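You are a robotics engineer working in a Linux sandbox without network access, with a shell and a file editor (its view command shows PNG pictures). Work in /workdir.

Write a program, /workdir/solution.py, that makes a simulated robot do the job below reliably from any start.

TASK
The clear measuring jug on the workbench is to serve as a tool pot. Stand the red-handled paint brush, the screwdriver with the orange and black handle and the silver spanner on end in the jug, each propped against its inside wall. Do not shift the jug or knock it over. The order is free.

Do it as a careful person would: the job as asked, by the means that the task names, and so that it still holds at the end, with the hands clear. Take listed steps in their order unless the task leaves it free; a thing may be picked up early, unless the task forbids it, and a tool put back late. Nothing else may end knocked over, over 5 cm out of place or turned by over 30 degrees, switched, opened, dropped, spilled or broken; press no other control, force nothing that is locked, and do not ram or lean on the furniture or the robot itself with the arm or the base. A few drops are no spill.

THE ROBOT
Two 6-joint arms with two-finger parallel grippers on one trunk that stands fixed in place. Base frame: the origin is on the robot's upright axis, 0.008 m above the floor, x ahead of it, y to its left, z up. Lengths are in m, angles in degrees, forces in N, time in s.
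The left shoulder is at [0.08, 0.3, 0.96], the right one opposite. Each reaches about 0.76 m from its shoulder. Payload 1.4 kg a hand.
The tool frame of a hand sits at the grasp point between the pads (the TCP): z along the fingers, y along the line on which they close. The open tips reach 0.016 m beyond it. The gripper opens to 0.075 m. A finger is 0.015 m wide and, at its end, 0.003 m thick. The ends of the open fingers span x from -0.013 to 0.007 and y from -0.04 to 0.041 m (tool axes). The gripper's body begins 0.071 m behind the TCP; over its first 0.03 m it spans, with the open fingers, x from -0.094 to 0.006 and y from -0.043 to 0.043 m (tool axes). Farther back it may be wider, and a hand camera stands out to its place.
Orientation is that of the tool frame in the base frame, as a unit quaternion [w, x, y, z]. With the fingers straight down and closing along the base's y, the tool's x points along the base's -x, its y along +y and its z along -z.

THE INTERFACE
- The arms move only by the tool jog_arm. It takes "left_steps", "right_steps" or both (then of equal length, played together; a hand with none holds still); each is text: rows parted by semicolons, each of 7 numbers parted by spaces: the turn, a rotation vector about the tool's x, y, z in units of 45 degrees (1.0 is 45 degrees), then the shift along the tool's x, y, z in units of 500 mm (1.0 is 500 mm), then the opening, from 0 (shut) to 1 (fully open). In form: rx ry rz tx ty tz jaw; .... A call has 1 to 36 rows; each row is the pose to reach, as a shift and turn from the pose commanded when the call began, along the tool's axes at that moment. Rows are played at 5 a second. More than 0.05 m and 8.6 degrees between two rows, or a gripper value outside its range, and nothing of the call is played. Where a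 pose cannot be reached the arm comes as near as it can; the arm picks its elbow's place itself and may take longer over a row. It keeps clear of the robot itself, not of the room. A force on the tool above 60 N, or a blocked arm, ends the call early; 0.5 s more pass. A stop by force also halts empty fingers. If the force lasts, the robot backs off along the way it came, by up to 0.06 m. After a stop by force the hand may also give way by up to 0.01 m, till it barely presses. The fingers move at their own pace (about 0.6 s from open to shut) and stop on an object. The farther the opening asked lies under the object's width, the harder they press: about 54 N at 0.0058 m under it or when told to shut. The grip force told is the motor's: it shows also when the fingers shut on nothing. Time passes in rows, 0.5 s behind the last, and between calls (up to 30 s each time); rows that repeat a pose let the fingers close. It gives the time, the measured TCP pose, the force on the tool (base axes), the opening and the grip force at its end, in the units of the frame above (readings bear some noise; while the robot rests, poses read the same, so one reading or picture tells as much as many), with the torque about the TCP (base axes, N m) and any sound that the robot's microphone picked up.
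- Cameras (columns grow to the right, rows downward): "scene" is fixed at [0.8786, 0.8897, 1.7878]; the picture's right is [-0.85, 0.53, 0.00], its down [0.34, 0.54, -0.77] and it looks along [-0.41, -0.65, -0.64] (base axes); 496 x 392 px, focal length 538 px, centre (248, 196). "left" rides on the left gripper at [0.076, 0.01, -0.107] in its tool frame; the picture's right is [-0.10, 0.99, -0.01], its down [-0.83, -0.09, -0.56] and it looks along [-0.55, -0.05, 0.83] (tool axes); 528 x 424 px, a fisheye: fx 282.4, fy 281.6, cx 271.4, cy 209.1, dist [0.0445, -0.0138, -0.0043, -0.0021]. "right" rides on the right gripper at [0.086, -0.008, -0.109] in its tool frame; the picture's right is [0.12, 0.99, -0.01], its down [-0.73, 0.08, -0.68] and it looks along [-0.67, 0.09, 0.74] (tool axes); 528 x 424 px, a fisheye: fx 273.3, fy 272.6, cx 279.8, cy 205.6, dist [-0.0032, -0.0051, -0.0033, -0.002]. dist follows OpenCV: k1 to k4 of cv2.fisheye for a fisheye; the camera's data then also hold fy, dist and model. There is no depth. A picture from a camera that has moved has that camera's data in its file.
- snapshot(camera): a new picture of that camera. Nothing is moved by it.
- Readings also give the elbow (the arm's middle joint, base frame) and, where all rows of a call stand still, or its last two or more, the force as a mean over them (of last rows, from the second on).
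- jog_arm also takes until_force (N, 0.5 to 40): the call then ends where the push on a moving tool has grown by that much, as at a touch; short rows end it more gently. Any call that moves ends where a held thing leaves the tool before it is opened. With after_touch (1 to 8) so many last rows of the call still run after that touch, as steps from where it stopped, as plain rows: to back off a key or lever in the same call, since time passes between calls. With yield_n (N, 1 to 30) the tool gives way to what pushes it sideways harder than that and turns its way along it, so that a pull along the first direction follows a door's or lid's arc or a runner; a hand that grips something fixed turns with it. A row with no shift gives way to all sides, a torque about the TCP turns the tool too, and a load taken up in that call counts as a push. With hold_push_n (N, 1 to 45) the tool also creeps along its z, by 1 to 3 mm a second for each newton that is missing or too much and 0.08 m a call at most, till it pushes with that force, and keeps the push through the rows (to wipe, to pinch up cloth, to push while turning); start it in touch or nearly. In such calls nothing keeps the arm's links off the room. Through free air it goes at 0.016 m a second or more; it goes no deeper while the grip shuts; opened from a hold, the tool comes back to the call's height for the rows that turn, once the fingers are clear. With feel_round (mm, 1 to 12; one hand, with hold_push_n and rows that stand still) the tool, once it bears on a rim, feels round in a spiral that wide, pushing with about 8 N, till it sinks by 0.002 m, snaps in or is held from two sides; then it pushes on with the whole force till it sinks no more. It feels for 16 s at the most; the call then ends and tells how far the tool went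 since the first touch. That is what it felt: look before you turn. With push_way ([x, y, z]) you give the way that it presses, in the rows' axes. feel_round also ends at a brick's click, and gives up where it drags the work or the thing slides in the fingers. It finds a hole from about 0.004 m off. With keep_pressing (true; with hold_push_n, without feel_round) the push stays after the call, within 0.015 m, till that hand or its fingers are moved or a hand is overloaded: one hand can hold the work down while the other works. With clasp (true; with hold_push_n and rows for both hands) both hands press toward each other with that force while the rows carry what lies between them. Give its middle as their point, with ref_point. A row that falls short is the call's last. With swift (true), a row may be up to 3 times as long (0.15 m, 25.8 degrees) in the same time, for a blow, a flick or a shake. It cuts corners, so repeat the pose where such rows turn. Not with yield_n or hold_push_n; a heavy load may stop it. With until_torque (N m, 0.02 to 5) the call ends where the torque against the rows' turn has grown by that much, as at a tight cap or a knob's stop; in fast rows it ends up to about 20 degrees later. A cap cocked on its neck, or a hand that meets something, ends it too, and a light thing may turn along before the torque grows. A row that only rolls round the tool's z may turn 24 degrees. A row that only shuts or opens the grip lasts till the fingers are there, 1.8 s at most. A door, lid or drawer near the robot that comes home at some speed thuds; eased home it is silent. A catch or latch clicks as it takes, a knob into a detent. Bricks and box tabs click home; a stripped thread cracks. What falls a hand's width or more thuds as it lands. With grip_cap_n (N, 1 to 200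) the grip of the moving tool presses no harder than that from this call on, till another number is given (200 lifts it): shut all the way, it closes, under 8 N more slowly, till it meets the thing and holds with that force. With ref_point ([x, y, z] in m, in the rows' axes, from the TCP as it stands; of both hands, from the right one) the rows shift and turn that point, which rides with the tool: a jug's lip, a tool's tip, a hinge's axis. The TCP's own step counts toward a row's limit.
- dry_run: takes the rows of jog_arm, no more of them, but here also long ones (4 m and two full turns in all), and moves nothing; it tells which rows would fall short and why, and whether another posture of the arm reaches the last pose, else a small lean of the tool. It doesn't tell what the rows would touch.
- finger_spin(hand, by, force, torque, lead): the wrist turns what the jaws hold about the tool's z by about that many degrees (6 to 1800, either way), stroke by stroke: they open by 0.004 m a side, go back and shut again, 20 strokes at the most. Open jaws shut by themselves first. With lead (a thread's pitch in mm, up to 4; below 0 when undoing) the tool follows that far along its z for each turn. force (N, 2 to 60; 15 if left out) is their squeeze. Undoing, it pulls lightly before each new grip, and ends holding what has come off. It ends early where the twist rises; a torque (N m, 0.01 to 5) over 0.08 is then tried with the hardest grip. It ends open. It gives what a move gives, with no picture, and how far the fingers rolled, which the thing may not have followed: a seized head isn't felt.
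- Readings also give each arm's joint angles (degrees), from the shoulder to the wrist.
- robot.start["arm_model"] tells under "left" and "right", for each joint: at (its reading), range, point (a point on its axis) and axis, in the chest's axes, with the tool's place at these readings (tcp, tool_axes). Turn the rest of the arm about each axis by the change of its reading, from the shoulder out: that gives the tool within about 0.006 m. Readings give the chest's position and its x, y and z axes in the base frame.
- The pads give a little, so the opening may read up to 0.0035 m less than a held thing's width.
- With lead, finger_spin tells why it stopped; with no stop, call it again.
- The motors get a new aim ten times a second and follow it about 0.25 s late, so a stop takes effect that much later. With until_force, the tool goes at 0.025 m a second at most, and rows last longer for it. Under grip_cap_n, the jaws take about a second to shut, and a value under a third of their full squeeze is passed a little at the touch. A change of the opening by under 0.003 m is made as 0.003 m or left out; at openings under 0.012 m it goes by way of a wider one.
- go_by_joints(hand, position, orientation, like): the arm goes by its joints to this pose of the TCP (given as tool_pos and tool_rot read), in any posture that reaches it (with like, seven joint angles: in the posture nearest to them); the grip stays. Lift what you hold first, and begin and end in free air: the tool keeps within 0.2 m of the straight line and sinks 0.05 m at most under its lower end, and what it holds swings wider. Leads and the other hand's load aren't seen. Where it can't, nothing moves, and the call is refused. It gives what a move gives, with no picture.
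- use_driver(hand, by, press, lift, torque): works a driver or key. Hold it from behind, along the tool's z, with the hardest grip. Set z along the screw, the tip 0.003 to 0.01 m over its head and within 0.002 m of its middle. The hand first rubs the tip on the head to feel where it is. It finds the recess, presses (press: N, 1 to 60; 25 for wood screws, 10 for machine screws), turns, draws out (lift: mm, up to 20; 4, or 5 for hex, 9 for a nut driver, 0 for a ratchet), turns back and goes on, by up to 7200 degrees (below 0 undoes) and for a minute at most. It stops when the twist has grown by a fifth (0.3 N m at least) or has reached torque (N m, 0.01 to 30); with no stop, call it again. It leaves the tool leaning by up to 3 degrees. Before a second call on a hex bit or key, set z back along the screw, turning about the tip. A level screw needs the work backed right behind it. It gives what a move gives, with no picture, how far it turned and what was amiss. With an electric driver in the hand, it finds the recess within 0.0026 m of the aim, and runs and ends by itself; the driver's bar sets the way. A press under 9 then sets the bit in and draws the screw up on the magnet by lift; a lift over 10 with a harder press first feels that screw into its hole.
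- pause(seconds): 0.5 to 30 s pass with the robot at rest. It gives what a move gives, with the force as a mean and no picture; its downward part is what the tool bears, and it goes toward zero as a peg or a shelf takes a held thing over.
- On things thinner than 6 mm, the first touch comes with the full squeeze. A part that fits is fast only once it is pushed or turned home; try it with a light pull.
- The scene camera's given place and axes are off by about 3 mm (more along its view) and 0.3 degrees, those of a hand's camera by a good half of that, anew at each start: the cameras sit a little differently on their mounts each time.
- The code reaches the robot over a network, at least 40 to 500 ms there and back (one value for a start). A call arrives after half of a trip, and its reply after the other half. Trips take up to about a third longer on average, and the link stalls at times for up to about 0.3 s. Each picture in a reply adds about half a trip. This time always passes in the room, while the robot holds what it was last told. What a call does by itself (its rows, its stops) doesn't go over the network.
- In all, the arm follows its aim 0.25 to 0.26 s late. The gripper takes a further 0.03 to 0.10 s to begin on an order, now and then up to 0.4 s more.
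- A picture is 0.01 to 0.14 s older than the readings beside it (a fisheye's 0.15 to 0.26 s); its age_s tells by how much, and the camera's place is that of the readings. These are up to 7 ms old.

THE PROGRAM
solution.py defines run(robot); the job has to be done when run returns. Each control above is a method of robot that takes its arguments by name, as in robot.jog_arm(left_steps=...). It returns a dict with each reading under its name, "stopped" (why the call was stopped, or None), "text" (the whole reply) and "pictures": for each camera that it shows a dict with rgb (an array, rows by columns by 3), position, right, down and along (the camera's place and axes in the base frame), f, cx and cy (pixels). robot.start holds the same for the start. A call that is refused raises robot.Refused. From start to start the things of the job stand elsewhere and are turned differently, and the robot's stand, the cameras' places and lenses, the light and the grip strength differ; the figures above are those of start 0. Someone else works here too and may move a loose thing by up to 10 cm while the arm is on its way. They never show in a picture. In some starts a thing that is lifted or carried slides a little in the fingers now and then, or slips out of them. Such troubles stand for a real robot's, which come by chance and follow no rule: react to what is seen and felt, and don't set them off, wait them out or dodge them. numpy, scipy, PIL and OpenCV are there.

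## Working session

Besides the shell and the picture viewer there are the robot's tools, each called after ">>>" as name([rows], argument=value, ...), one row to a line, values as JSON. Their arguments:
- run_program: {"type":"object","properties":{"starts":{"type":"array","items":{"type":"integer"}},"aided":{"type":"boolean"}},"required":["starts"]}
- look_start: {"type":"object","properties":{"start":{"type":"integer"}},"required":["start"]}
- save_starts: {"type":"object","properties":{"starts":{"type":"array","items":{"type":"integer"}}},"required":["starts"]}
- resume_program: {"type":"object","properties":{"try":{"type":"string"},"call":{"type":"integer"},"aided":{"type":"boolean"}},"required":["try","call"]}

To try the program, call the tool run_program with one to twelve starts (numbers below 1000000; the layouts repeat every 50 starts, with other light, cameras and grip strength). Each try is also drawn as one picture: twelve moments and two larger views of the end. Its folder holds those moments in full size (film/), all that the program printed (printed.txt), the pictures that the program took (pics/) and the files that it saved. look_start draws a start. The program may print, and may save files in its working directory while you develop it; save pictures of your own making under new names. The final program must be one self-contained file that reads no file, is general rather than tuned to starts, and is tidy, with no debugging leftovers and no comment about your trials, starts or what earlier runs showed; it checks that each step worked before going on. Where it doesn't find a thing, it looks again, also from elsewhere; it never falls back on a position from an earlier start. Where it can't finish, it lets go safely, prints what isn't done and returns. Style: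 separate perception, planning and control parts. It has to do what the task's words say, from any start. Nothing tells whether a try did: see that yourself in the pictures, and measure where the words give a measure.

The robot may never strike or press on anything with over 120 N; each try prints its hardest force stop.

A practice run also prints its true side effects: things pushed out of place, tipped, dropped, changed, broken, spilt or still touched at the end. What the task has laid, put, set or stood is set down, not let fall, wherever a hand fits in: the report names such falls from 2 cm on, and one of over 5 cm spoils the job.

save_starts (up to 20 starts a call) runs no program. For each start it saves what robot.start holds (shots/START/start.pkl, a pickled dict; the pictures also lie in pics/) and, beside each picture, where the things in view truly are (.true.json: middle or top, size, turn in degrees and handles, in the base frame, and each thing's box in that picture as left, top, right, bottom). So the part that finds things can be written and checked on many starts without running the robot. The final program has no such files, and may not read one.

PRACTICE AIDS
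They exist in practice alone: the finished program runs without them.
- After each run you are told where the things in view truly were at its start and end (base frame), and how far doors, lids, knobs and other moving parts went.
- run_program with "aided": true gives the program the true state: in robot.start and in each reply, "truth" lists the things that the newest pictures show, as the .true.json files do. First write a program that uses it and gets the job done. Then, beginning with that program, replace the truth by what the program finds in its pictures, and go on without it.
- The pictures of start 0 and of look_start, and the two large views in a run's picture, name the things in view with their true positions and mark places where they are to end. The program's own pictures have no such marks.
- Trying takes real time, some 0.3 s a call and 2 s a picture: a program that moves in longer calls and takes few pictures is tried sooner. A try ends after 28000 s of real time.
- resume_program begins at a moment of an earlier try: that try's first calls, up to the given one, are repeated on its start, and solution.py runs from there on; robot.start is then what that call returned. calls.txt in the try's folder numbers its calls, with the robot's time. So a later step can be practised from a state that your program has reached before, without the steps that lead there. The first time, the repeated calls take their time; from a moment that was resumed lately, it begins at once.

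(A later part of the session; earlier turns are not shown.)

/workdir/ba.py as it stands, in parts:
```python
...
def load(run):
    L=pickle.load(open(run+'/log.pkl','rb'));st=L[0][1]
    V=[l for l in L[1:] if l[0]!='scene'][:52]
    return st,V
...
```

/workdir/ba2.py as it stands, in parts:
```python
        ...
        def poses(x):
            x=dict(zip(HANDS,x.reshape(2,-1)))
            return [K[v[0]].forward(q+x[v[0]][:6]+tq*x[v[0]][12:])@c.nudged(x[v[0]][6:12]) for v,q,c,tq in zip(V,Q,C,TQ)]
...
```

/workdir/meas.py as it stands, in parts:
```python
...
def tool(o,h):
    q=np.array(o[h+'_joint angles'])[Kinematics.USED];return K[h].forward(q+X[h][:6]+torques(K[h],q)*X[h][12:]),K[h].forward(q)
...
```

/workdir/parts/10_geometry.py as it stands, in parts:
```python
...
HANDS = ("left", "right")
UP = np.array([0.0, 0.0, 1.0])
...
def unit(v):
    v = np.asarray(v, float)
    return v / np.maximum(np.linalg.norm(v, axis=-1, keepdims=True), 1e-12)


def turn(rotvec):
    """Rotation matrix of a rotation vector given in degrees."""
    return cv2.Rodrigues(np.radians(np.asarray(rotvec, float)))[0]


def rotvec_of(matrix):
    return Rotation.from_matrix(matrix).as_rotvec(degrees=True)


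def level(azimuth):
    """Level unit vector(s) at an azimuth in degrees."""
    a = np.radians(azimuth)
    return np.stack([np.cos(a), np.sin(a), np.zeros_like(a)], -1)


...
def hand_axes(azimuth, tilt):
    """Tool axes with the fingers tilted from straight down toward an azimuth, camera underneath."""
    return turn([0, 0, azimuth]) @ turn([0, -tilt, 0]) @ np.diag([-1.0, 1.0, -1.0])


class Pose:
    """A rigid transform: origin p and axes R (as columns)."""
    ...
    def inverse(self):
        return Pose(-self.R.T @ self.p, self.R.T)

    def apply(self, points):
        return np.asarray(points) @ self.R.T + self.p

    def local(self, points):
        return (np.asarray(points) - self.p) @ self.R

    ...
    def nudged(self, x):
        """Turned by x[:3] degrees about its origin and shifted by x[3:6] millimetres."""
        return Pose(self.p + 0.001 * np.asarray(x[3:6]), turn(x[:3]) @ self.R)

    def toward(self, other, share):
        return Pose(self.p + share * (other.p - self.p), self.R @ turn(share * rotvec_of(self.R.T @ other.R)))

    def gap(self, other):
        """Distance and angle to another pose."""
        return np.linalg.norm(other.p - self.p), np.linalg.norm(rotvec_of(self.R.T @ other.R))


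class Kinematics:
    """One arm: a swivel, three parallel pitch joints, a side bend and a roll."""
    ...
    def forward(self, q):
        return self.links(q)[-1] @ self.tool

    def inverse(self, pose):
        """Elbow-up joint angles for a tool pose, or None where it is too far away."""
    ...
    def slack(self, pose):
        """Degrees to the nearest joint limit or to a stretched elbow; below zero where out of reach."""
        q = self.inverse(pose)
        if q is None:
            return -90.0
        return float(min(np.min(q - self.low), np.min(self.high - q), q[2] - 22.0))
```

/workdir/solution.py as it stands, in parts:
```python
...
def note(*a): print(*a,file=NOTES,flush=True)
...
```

View /workdir/pics/a.png

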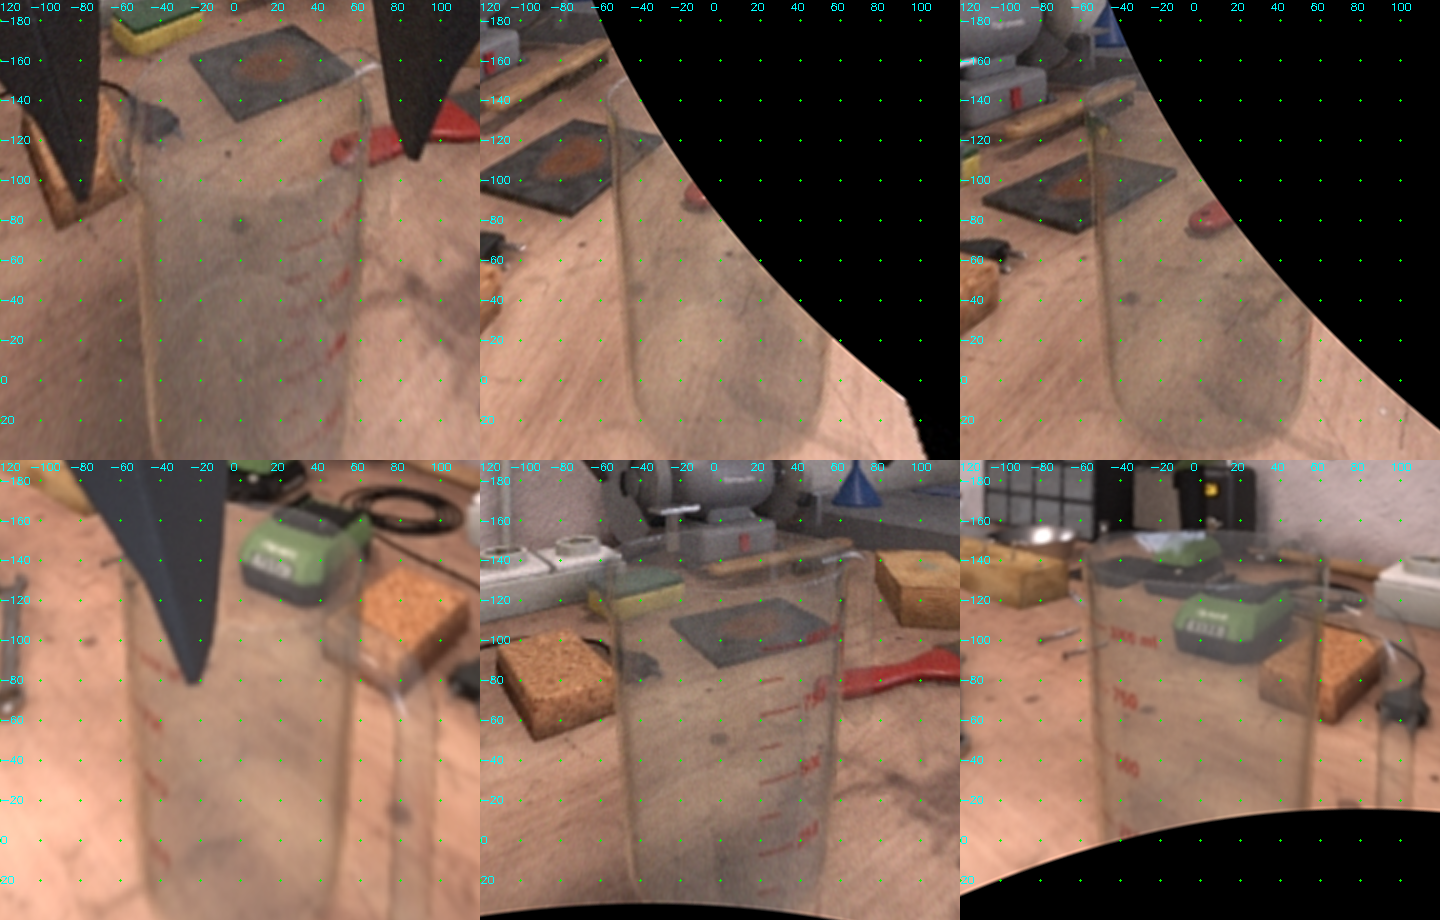

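View /workdir/pics/b.png

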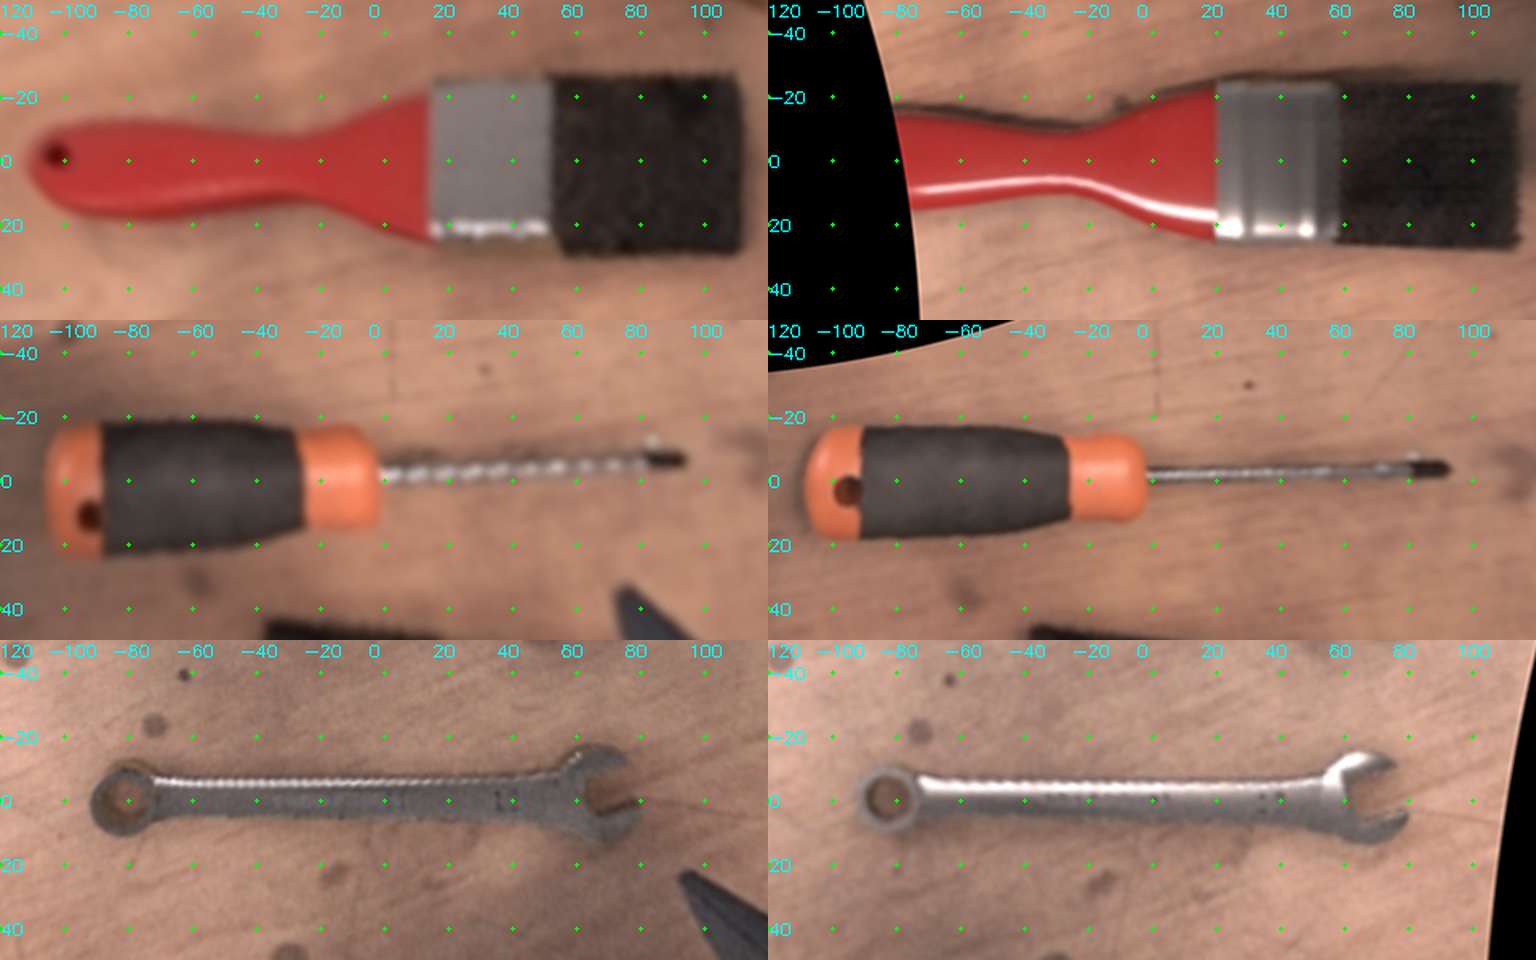

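```bash
cd /workdir
cat > parts/20_models.py <<'E'


# =============================================================================
# Shapes of the hand, the tools and the jug
# =============================================================================

FULL_OPENING = 0.075
FINGER_SECTIONS = np.array([  # tool z, back edge in tool x, thickness
    [0.016, -0.006, 0.003], [0.0, -0.020, 0.004], [-0.020, -0.040, 0.009],
    [-0.040, -0.066, 0.019], [-0.052, -0.094, 0.024], [-0.072, -0.094, 0.024]])
FINGER_FRONT = 0.007
E
cat > parts/30_view.py <<'E'


# =============================================================================
# Perception: cameras and their calibration
# =============================================================================

class Calibration:
    """Joint offsets, sag and camera mount of one arm: the step from motor readings to true poses."""

    SPREAD = np.array([1.0, 1.0, 1.0, 2.0, 2.0, 2.5, 0.15, 0.15, 0.15, 1.2, 1.2, 1.2, 0.6])
    SAG = 1.9  # degrees that a joint gives for each metre of the gripper's lever

    def __init__(self, kinematics, mount):
        self.kinematics = kinematics
        self.given_mount = mount
        self.values = np.zeros(len(self.SPREAD))

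    @property
    def mount(self):
        return self.given_mount.nudged(self.values[6:12])

    def _offsets(self, q):
        k = self.kinematics
        links = k.links(q)
        mass = links[-1].apply(k.wrist - 0.05 * UP)
        arms = np.array([mass - link.apply(point) for link, point in zip(links, k.points)])
        axes = np.array([link.R @ axis for link, axis in zip(links, k.axes)])
        return self.values[:6] + (self.SAG + self.values[12]) * (arms[:, 0] * axes[:, 1] - arms[:, 1] * axes[:, 0])

    def true_pose(self, reading):
        q = self.kinematics.inverse(reading)
        return reading if q is None else self.kinematics.forward(q + self._offsets(q))

    def reading_for(self, pose):
        q = self.kinematics.inverse(pose)
        return pose if q is None else self.kinematics.forward(q - self._offsets(q))


def camera_pose(picture):
    axes = np.transpose([picture["right"], picture["down"], picture["along"]])
    return Pose(picture["position"], Rotation.from_matrix(axes).as_matrix())


class View:
    """One picture with its lens and pose. Colours are log brightness, log red/green and log green/blue."""

    def __init__(self, picture, calibration=None, opening=FULL_OPENING):
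        self.rgb = np.ascontiguousarray(picture["rgb"], np.uint8)
        self.focal = np.array([picture["f"], picture.get("fy", picture["f"])])
        self.centre = np.array([picture["cx"], picture["cy"]]) - 0.5
        self.bend = np.r_[picture["dist"][::-1], 1.0] if picture.get("model") == "fisheye" else None
        self.pose = self.given_pose = camera_pose(picture)
        self.calibration = calibration
        log = np.log(cv2.GaussianBlur(self.rgb.astype(np.float32), (0, 0), 0.7) + 8.0)
        self.colour = np.dstack([log.mean(2), log[..., 0] - log[..., 1], log[..., 1] - log[..., 2]])
        self.free = np.ones(self.rgb.shape[:2], np.float32)
        if calibration:
            self.relocate()
            self._mask_own_hand(opening)

    def relocate(self):
        """Take over the arm's present calibration."""
        self.tool = self.calibration.true_pose(self.given_pose @ self.calibration.given_mount.inverse())
        self.pose = self.tool @ self.calibration.mount

    def _mask_own_hand(self, opening):
        rows, cols = np.indices(self.free.shape)
        rim = np.hypot(cols - self.centre[0], rows - self.centre[1]) > 0.85 * self.focal[0]
        hidden = cv2.morphologyEx((rim & (self.rgb.max(2) < 12)).astype(np.uint8), cv2.MORPH_OPEN, np.ones((7, 7)))
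        solids = [[(x, y, z) for x in (-0.094, FINGER_FRONT) for y in (-0.045, 0.0, 0.045) for z in (-0.064, -0.14)]]
        for side in (-1, 1):
            for pair in zip(FINGER_SECTIONS, FINGER_SECTIONS[1:]):
                solids.append([(x, side * (opening / 2 + y), z) for z, back, thick in pair
                               for x in (back, FINGER_FRONT) for y in (0.0, thick)])
        for solid in solids:
            cv2.fillConvexPoly(hidden, cv2.convexHull(self.project(self.tool.apply(solid)).astype(np.int32)), 1)
        self.free[cv2.dilate(hidden, cv2.getStructuringElement(cv2.MORPH_ELLIPSE, (17, 17))) > 0] = 0.0

    def project(self, points):
        x, y, z = np.moveaxis(self.pose.local(points), -1, 0)
        if self.bend is None:
            scale = 1.0 / np.maximum(z, 1e-3)
        else:
            radius = np.hypot(x, y) + 1e-9
            angle = np.minimum(np.arctan2(radius, z), 1.4)
            scale = np.where(angle < 1.25, angle * np.polyval(self.bend, angle * angle), 2.0) / radius
        return np.stack([x * scale, y * scale], -1) * self.focal + self.centre

    def rays(self, pixels):
        """Unit rays in the camera's axes."""
        xy = (np.asarray(pixels, float) - self.centre) / self.focal
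        radius = np.linalg.norm(xy, axis=-1, keepdims=True) + 1e-9
        if self.bend is None:
            angle = np.arctan(radius)
        else:
            table = np.linspace(0.0, 1.25, 500)
            angle = np.interp(radius, table * np.polyval(self.bend, table * table), table)
        return np.concatenate([xy * np.sin(angle) / radius, np.cos(angle)], -1)

    def sample(self, image, points):
        """An image's values where points of the room show, and whether they are in free view."""
        shape = np.shape(points)[:-1]
        pixels = self.project(points).reshape(-1, 2).astype(np.float32)
        count = len(pixels)
        pixels = np.resize(pixels, (-(-count // 256), 256, 2))
        values, seen = (cv2.remap(layer, pixels, None, cv2.INTER_LINEAR) for layer in (image, self.free))
        values = values.reshape(-1, *image.shape[2:])[:count].reshape(shape + image.shape[2:])
        return values, seen.ravel()[:count].reshape(shape) > 0.99

    @cached_property
    def features(self):
        grey = cv2.cvtColor(self.rgb, cv2.COLOR_RGB2GRAY)
        mask = cv2.erode(self.free.astype(np.uint8), np.ones((9, 9)))
        points, marks = cv2.SIFT_create(1500, contrastThreshold=0.01).detectAndCompute(grey, mask)
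        if marks is None:
            return np.zeros((0, 3)), np.zeros((0, 128))
        return self.rays(np.array([point.pt for point in points]) - 0.25), unit(np.sqrt(marks)).astype(np.float32)


def match_views(first, second):
    """Pairs of rays that show the same spot in two views."""
    (rays_a, marks_a), (rays_b, marks_b) = first.features, second.features
    none = np.zeros((0, 3)), np.zeros((0, 3))
    if min(len(rays_a), len(rays_b)) < 12 or np.linalg.norm(first.pose.p - second.pose.p) < 0.03:
        return none
    distance = np.sqrt(np.maximum(2.0 - 2.0 * marks_a @ marks_b.T, 0.0))
    nearest, runner_up = np.partition(distance, 1, axis=1)[:, :2].T
    partner = distance.argmin(1)
    good = (nearest < 0.8 * runner_up) & (distance.argmin(0)[partner] == np.arange(len(partner)))
    a, b = rays_a[good], rays_b[partner[good]]
    if len(a) < 12:
        return none
    fits = cv2.findEssentialMat(a[:, :2] / a[:, 2:], b[:, :2] / b[:, 2:], np.eye(3), cv2.RANSAC, 0.999, 0.007)[1]
    if fits is None or np.count_nonzero(fits) < 12:
        return none
    return a[fits.ravel() > 0], b[fits.ravel() > 0]


def calibrate(views, calibrations):
    """Fit the arms' calibrations so that the views agree and the bench top is level. Gives the top's height."""
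    pairs = [(i, j, *match_views(views[i], views[j])) for i in range(len(views)) for j in range(i)]
    first, second = (np.concatenate([np.full(len(pair[2]), pair[k]) for pair in pairs]) for k in (0, 1))
    rays_a, rays_b = (np.concatenate([pair[k] for pair in pairs]) for k in (2, 3))
    if len(first) < 100:
        return None
    spread = np.concatenate([calibration.SPREAD for calibration in calibrations])
    pixel = 1.0 / views[0].focal[0]

    def triangulate(x):
        """Miss of each ray pair in pixels, its meeting point, and pixels per metre of that point's height."""
        for calibration, values in zip(calibrations, x[:-1].reshape(len(calibrations), -1)):
            calibration.values = values
        for view in views:
            view.relocate()
        R, p = np.array([view.pose.R for view in views]), np.array([view.pose.p for view in views])
        a, b = np.einsum("nij,nj->ni", R[first], rays_a), np.einsum("nij,nj->ni", R[second], rays_b)
        base, normal = p[second] - p[first], np.cross(a, b)
        off_a, off_b = np.cross(base, a), np.cross(base, b)
        miss = np.sum(off_a * b, 1) / np.sqrt(np.sum(off_a ** 2 + off_b ** 2, 1)) / pixel
        sine = np.linalg.norm(normal, axis=1) + 1e-6
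        far_a, far_b = np.sum(off_b * normal, 1) / sine ** 2, np.sum(off_a * normal, 1) / sine ** 2
        point = (p[first] + far_a[:, None] * a + p[second] + far_b[:, None] * b) / 2
        gain = sine / (np.hypot(far_a * b[:, 2], far_b * a[:, 2]) + 0.02) / pixel
        return miss, point, gain

    def solve(x, flat, scales):
        def residuals(y):
            miss, point, gain = triangulate(y)
            return np.r_[miss, ((point[:, 2] - 0.001 * y[-1]) * gain)[flat]]

        prior = np.r_[(2.0 / spread) ** 2, 1e-9]
        for scale in scales:
            r = residuals(x)
            J = np.transpose([(residuals(x + step) - r) / 1e-3 for step in 1e-3 * np.eye(len(x))])
            weight = 1.0 / (1.0 + (r / scale) ** 2) ** 2
            x = x - np.linalg.solve(J.T @ (J * weight[:, None]) + np.diag(prior), J.T @ (weight * r) + prior * x)
        return x

    x = solve(np.zeros(len(spread) + 1), [], (30, 15, 8, 4, 2, 1.5, 1.5))
    for band, scales in ((0.012, (6, 3, 2)), (0.006, (1.5, 1.2, 1.2))):
        miss, point, gain = triangulate(x)
        sharp = (np.abs(miss) < 2.0) & (gain > 100.0) & (point[:, 2] < min(view.tool.p[2] for view in views))
        heights = np.sort(point[sharp, 2])
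        if len(heights) < 30:
            return None
        crowd = np.searchsorted(heights, heights + 0.003) - np.searchsorted(heights, heights - 0.003)
        x[-1] = 1000.0 * heights[crowd.argmax()]
        x = solve(x, sharp & (np.abs(point[:, 2] - 0.001 * x[-1]) < band), scales)
    triangulate(x)
    return 0.001 * x[-1]
E
sed -i '1i from functools import cached_property\n' parts/10_geometry.py
cat > explore3.py <<'E'


def run(robot):
    st=robot.start
    chest=Pose(st['chest position'],np.transpose(st['chest axes']))
    K={h:Kinematics(st['arm_model'][h],chest) for h in HANDS}
    S={'o':st}
    def read(h):
        o=S['o'];q=o[h+'_tool_rot']; return Pose(o[h+'_tool_pos'],Rotation.from_quat([*q[1:],q[0]]).as_matrix())
    def go(T,jaw,line=False):
        n=1
        while True:
            PP={}
            for h,pose in T.items():
                cur=read(h);k=K[h];q0,q1=k.inverse(cur),k.inverse(pose)
                PP[h]=[cur.toward(pose,i/n) if line else k.forward(q0+(q1-q0)*i/n) for i in range(n+1)]
            g=np.array([a.gap(b) for P in PP.values() for a,b in zip(P,P[1:])]).max(0)
            if g[0]<.04 and g[1]<8: break
            n+=1
        kw={}
        for h,P in PP.items():
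            rows=[]
            for p in P[1:]+P[-1:]:
                d=P[0].inverse()@p; rows.append(' '.join('%.5f'%v for v in [*rotvec_of(d.R)/45,*d.p/.5,jaw]))
            kw[h+'_steps']=';'.join(rows)
        S['o']=o=robot.jog_arm(**kw)
        if o['stopped'] or [x for x in o if 'reach' in x]: print(o['stopped'],[o[x] for x in o if 'reach' in x])
    def P(h,sw,r,z,t,roll=0,daz=0):
        s=1 if h=='left' else -1
        return Pose([*(K[h].points[0]+r*level(-s*sw))[:2],z],hand_axes(-s*(sw+daz),t)@turn([0,0,s*roll]))
    go({h:Pose([*read(h).p[:2],max(.97,read(h).p[2])],read(h).R) for h in HANDS},1,True)
    SV=[(0,.28,1.06,16,0,0),(12,.40,1.09,28,-85,0),(0,.46,1.06,30,0,0),(-8,.37,1.07,20,80,0),(8,.50,1.11,42,100,0),(12,.42,1.10,55,15,35),(25,.36,1.08,22,0,0)]
    for a in SV:
        go({h:P(h,*a) for h in HANDS},0.04)
        for h in HANDS: robot.snapshot(camera=h)
    robot.snapshot(camera='scene')
E
cat > devwrap.py <<'E'


_run = run


def run(robot):
    import pickle, time, io, contextlib, traceback
    log = [("start", {}, robot.start)]

    class Recorder:
        start, Refused = robot.start, robot.Refused

        def __getattr__(self, name):
            def call(**kw):
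                out = getattr(robot, name)(**kw)
                log.append((name, kw, out))
                return out
            return call
    notes = open("notes.txt", "w")
    np.set_printoptions(precision=4, suppress=True, linewidth=200)
    globals()["note"] = lambda *a: print("[%d]" % (len(log) - 1), *a, file=notes, flush=True)
    kept = []
    globals()["keep"] = lambda *a: kept.append((len(log) - 1, *a))
    t = time.process_time()
    try:
        _run(Recorder())
    finally:
        note("cpu", time.process_time() - t)
        pickle.dump(log, open("log.pkl", "wb"))
        pickle.dump(kept, open("kept.pkl", "wb"))
E
cat parts/*.py explore3.py devwrap.py > solution.py
python3 -c "
from solution import *
import pickle
d=pickle.load(open('shots/4/start.pkl','rb'))
k=Kinematics(d['arm_model']['left'],Pose(d['chest position']))
for sw,r,z,t,roll,daz in [(0,.28,1.06,16,0,0),(12,.40,1.09,28,-85,0),(0,.46,1.06,30,0,0),(-8,.37,1.07,20,80,0),(8,.50,1.11,42,100,0),(12,.42,1.10,55,15,35),(25,.36,1.08,22,0,0)]:
    p=Pose([*(k.points[0]+r*level(-sw))[:2],z],hand_axes(-(sw+daz),t)@turn([0,0,roll]));print(k.slack(p),k.inverse(p).round(),p.apply([.08,0,-.11]).round(3),p.apply([[-.094,.04,-.05],[-.094,-.04,-.05]])[:,2].round(3))
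"; df -h . | tail -1
```

```text
9.474122979053305 [ 0. -1. 86. 79. 90.  0.] [0.233 0.3   1.144] [1.134 1.134]
20.449177581512103 [ 4.  8. 77. 68. 86. 78.] [0.378 0.151 1.184] [1.119 1.157]
18.94088888759856 [ 0. 28. 53. 69. 90.  0.] [0.396 0.3   1.115] [1.15 1.15]
13.762762302761217 [ -0.   8.  78.  74.  93. -73.] [0.365 0.422 1.169] [1.136 1.109]
22.800617829004793 [ 14.  16.  71.  51.  94. -95.] [0.504 0.317 1.201] [1.163 1.11 ]
43.861174676200356 [  2.   2.  89.  44.  55. -45.] [0.394 0.325 1.1  ] [1.212 1.195]
9.847854027444384 [25. 13. 67. 78. 90.  0.] [0.282 0.197 1.152] [1.162 1.162]
/dev/vda        252G  1.8G   80G   3% /
```

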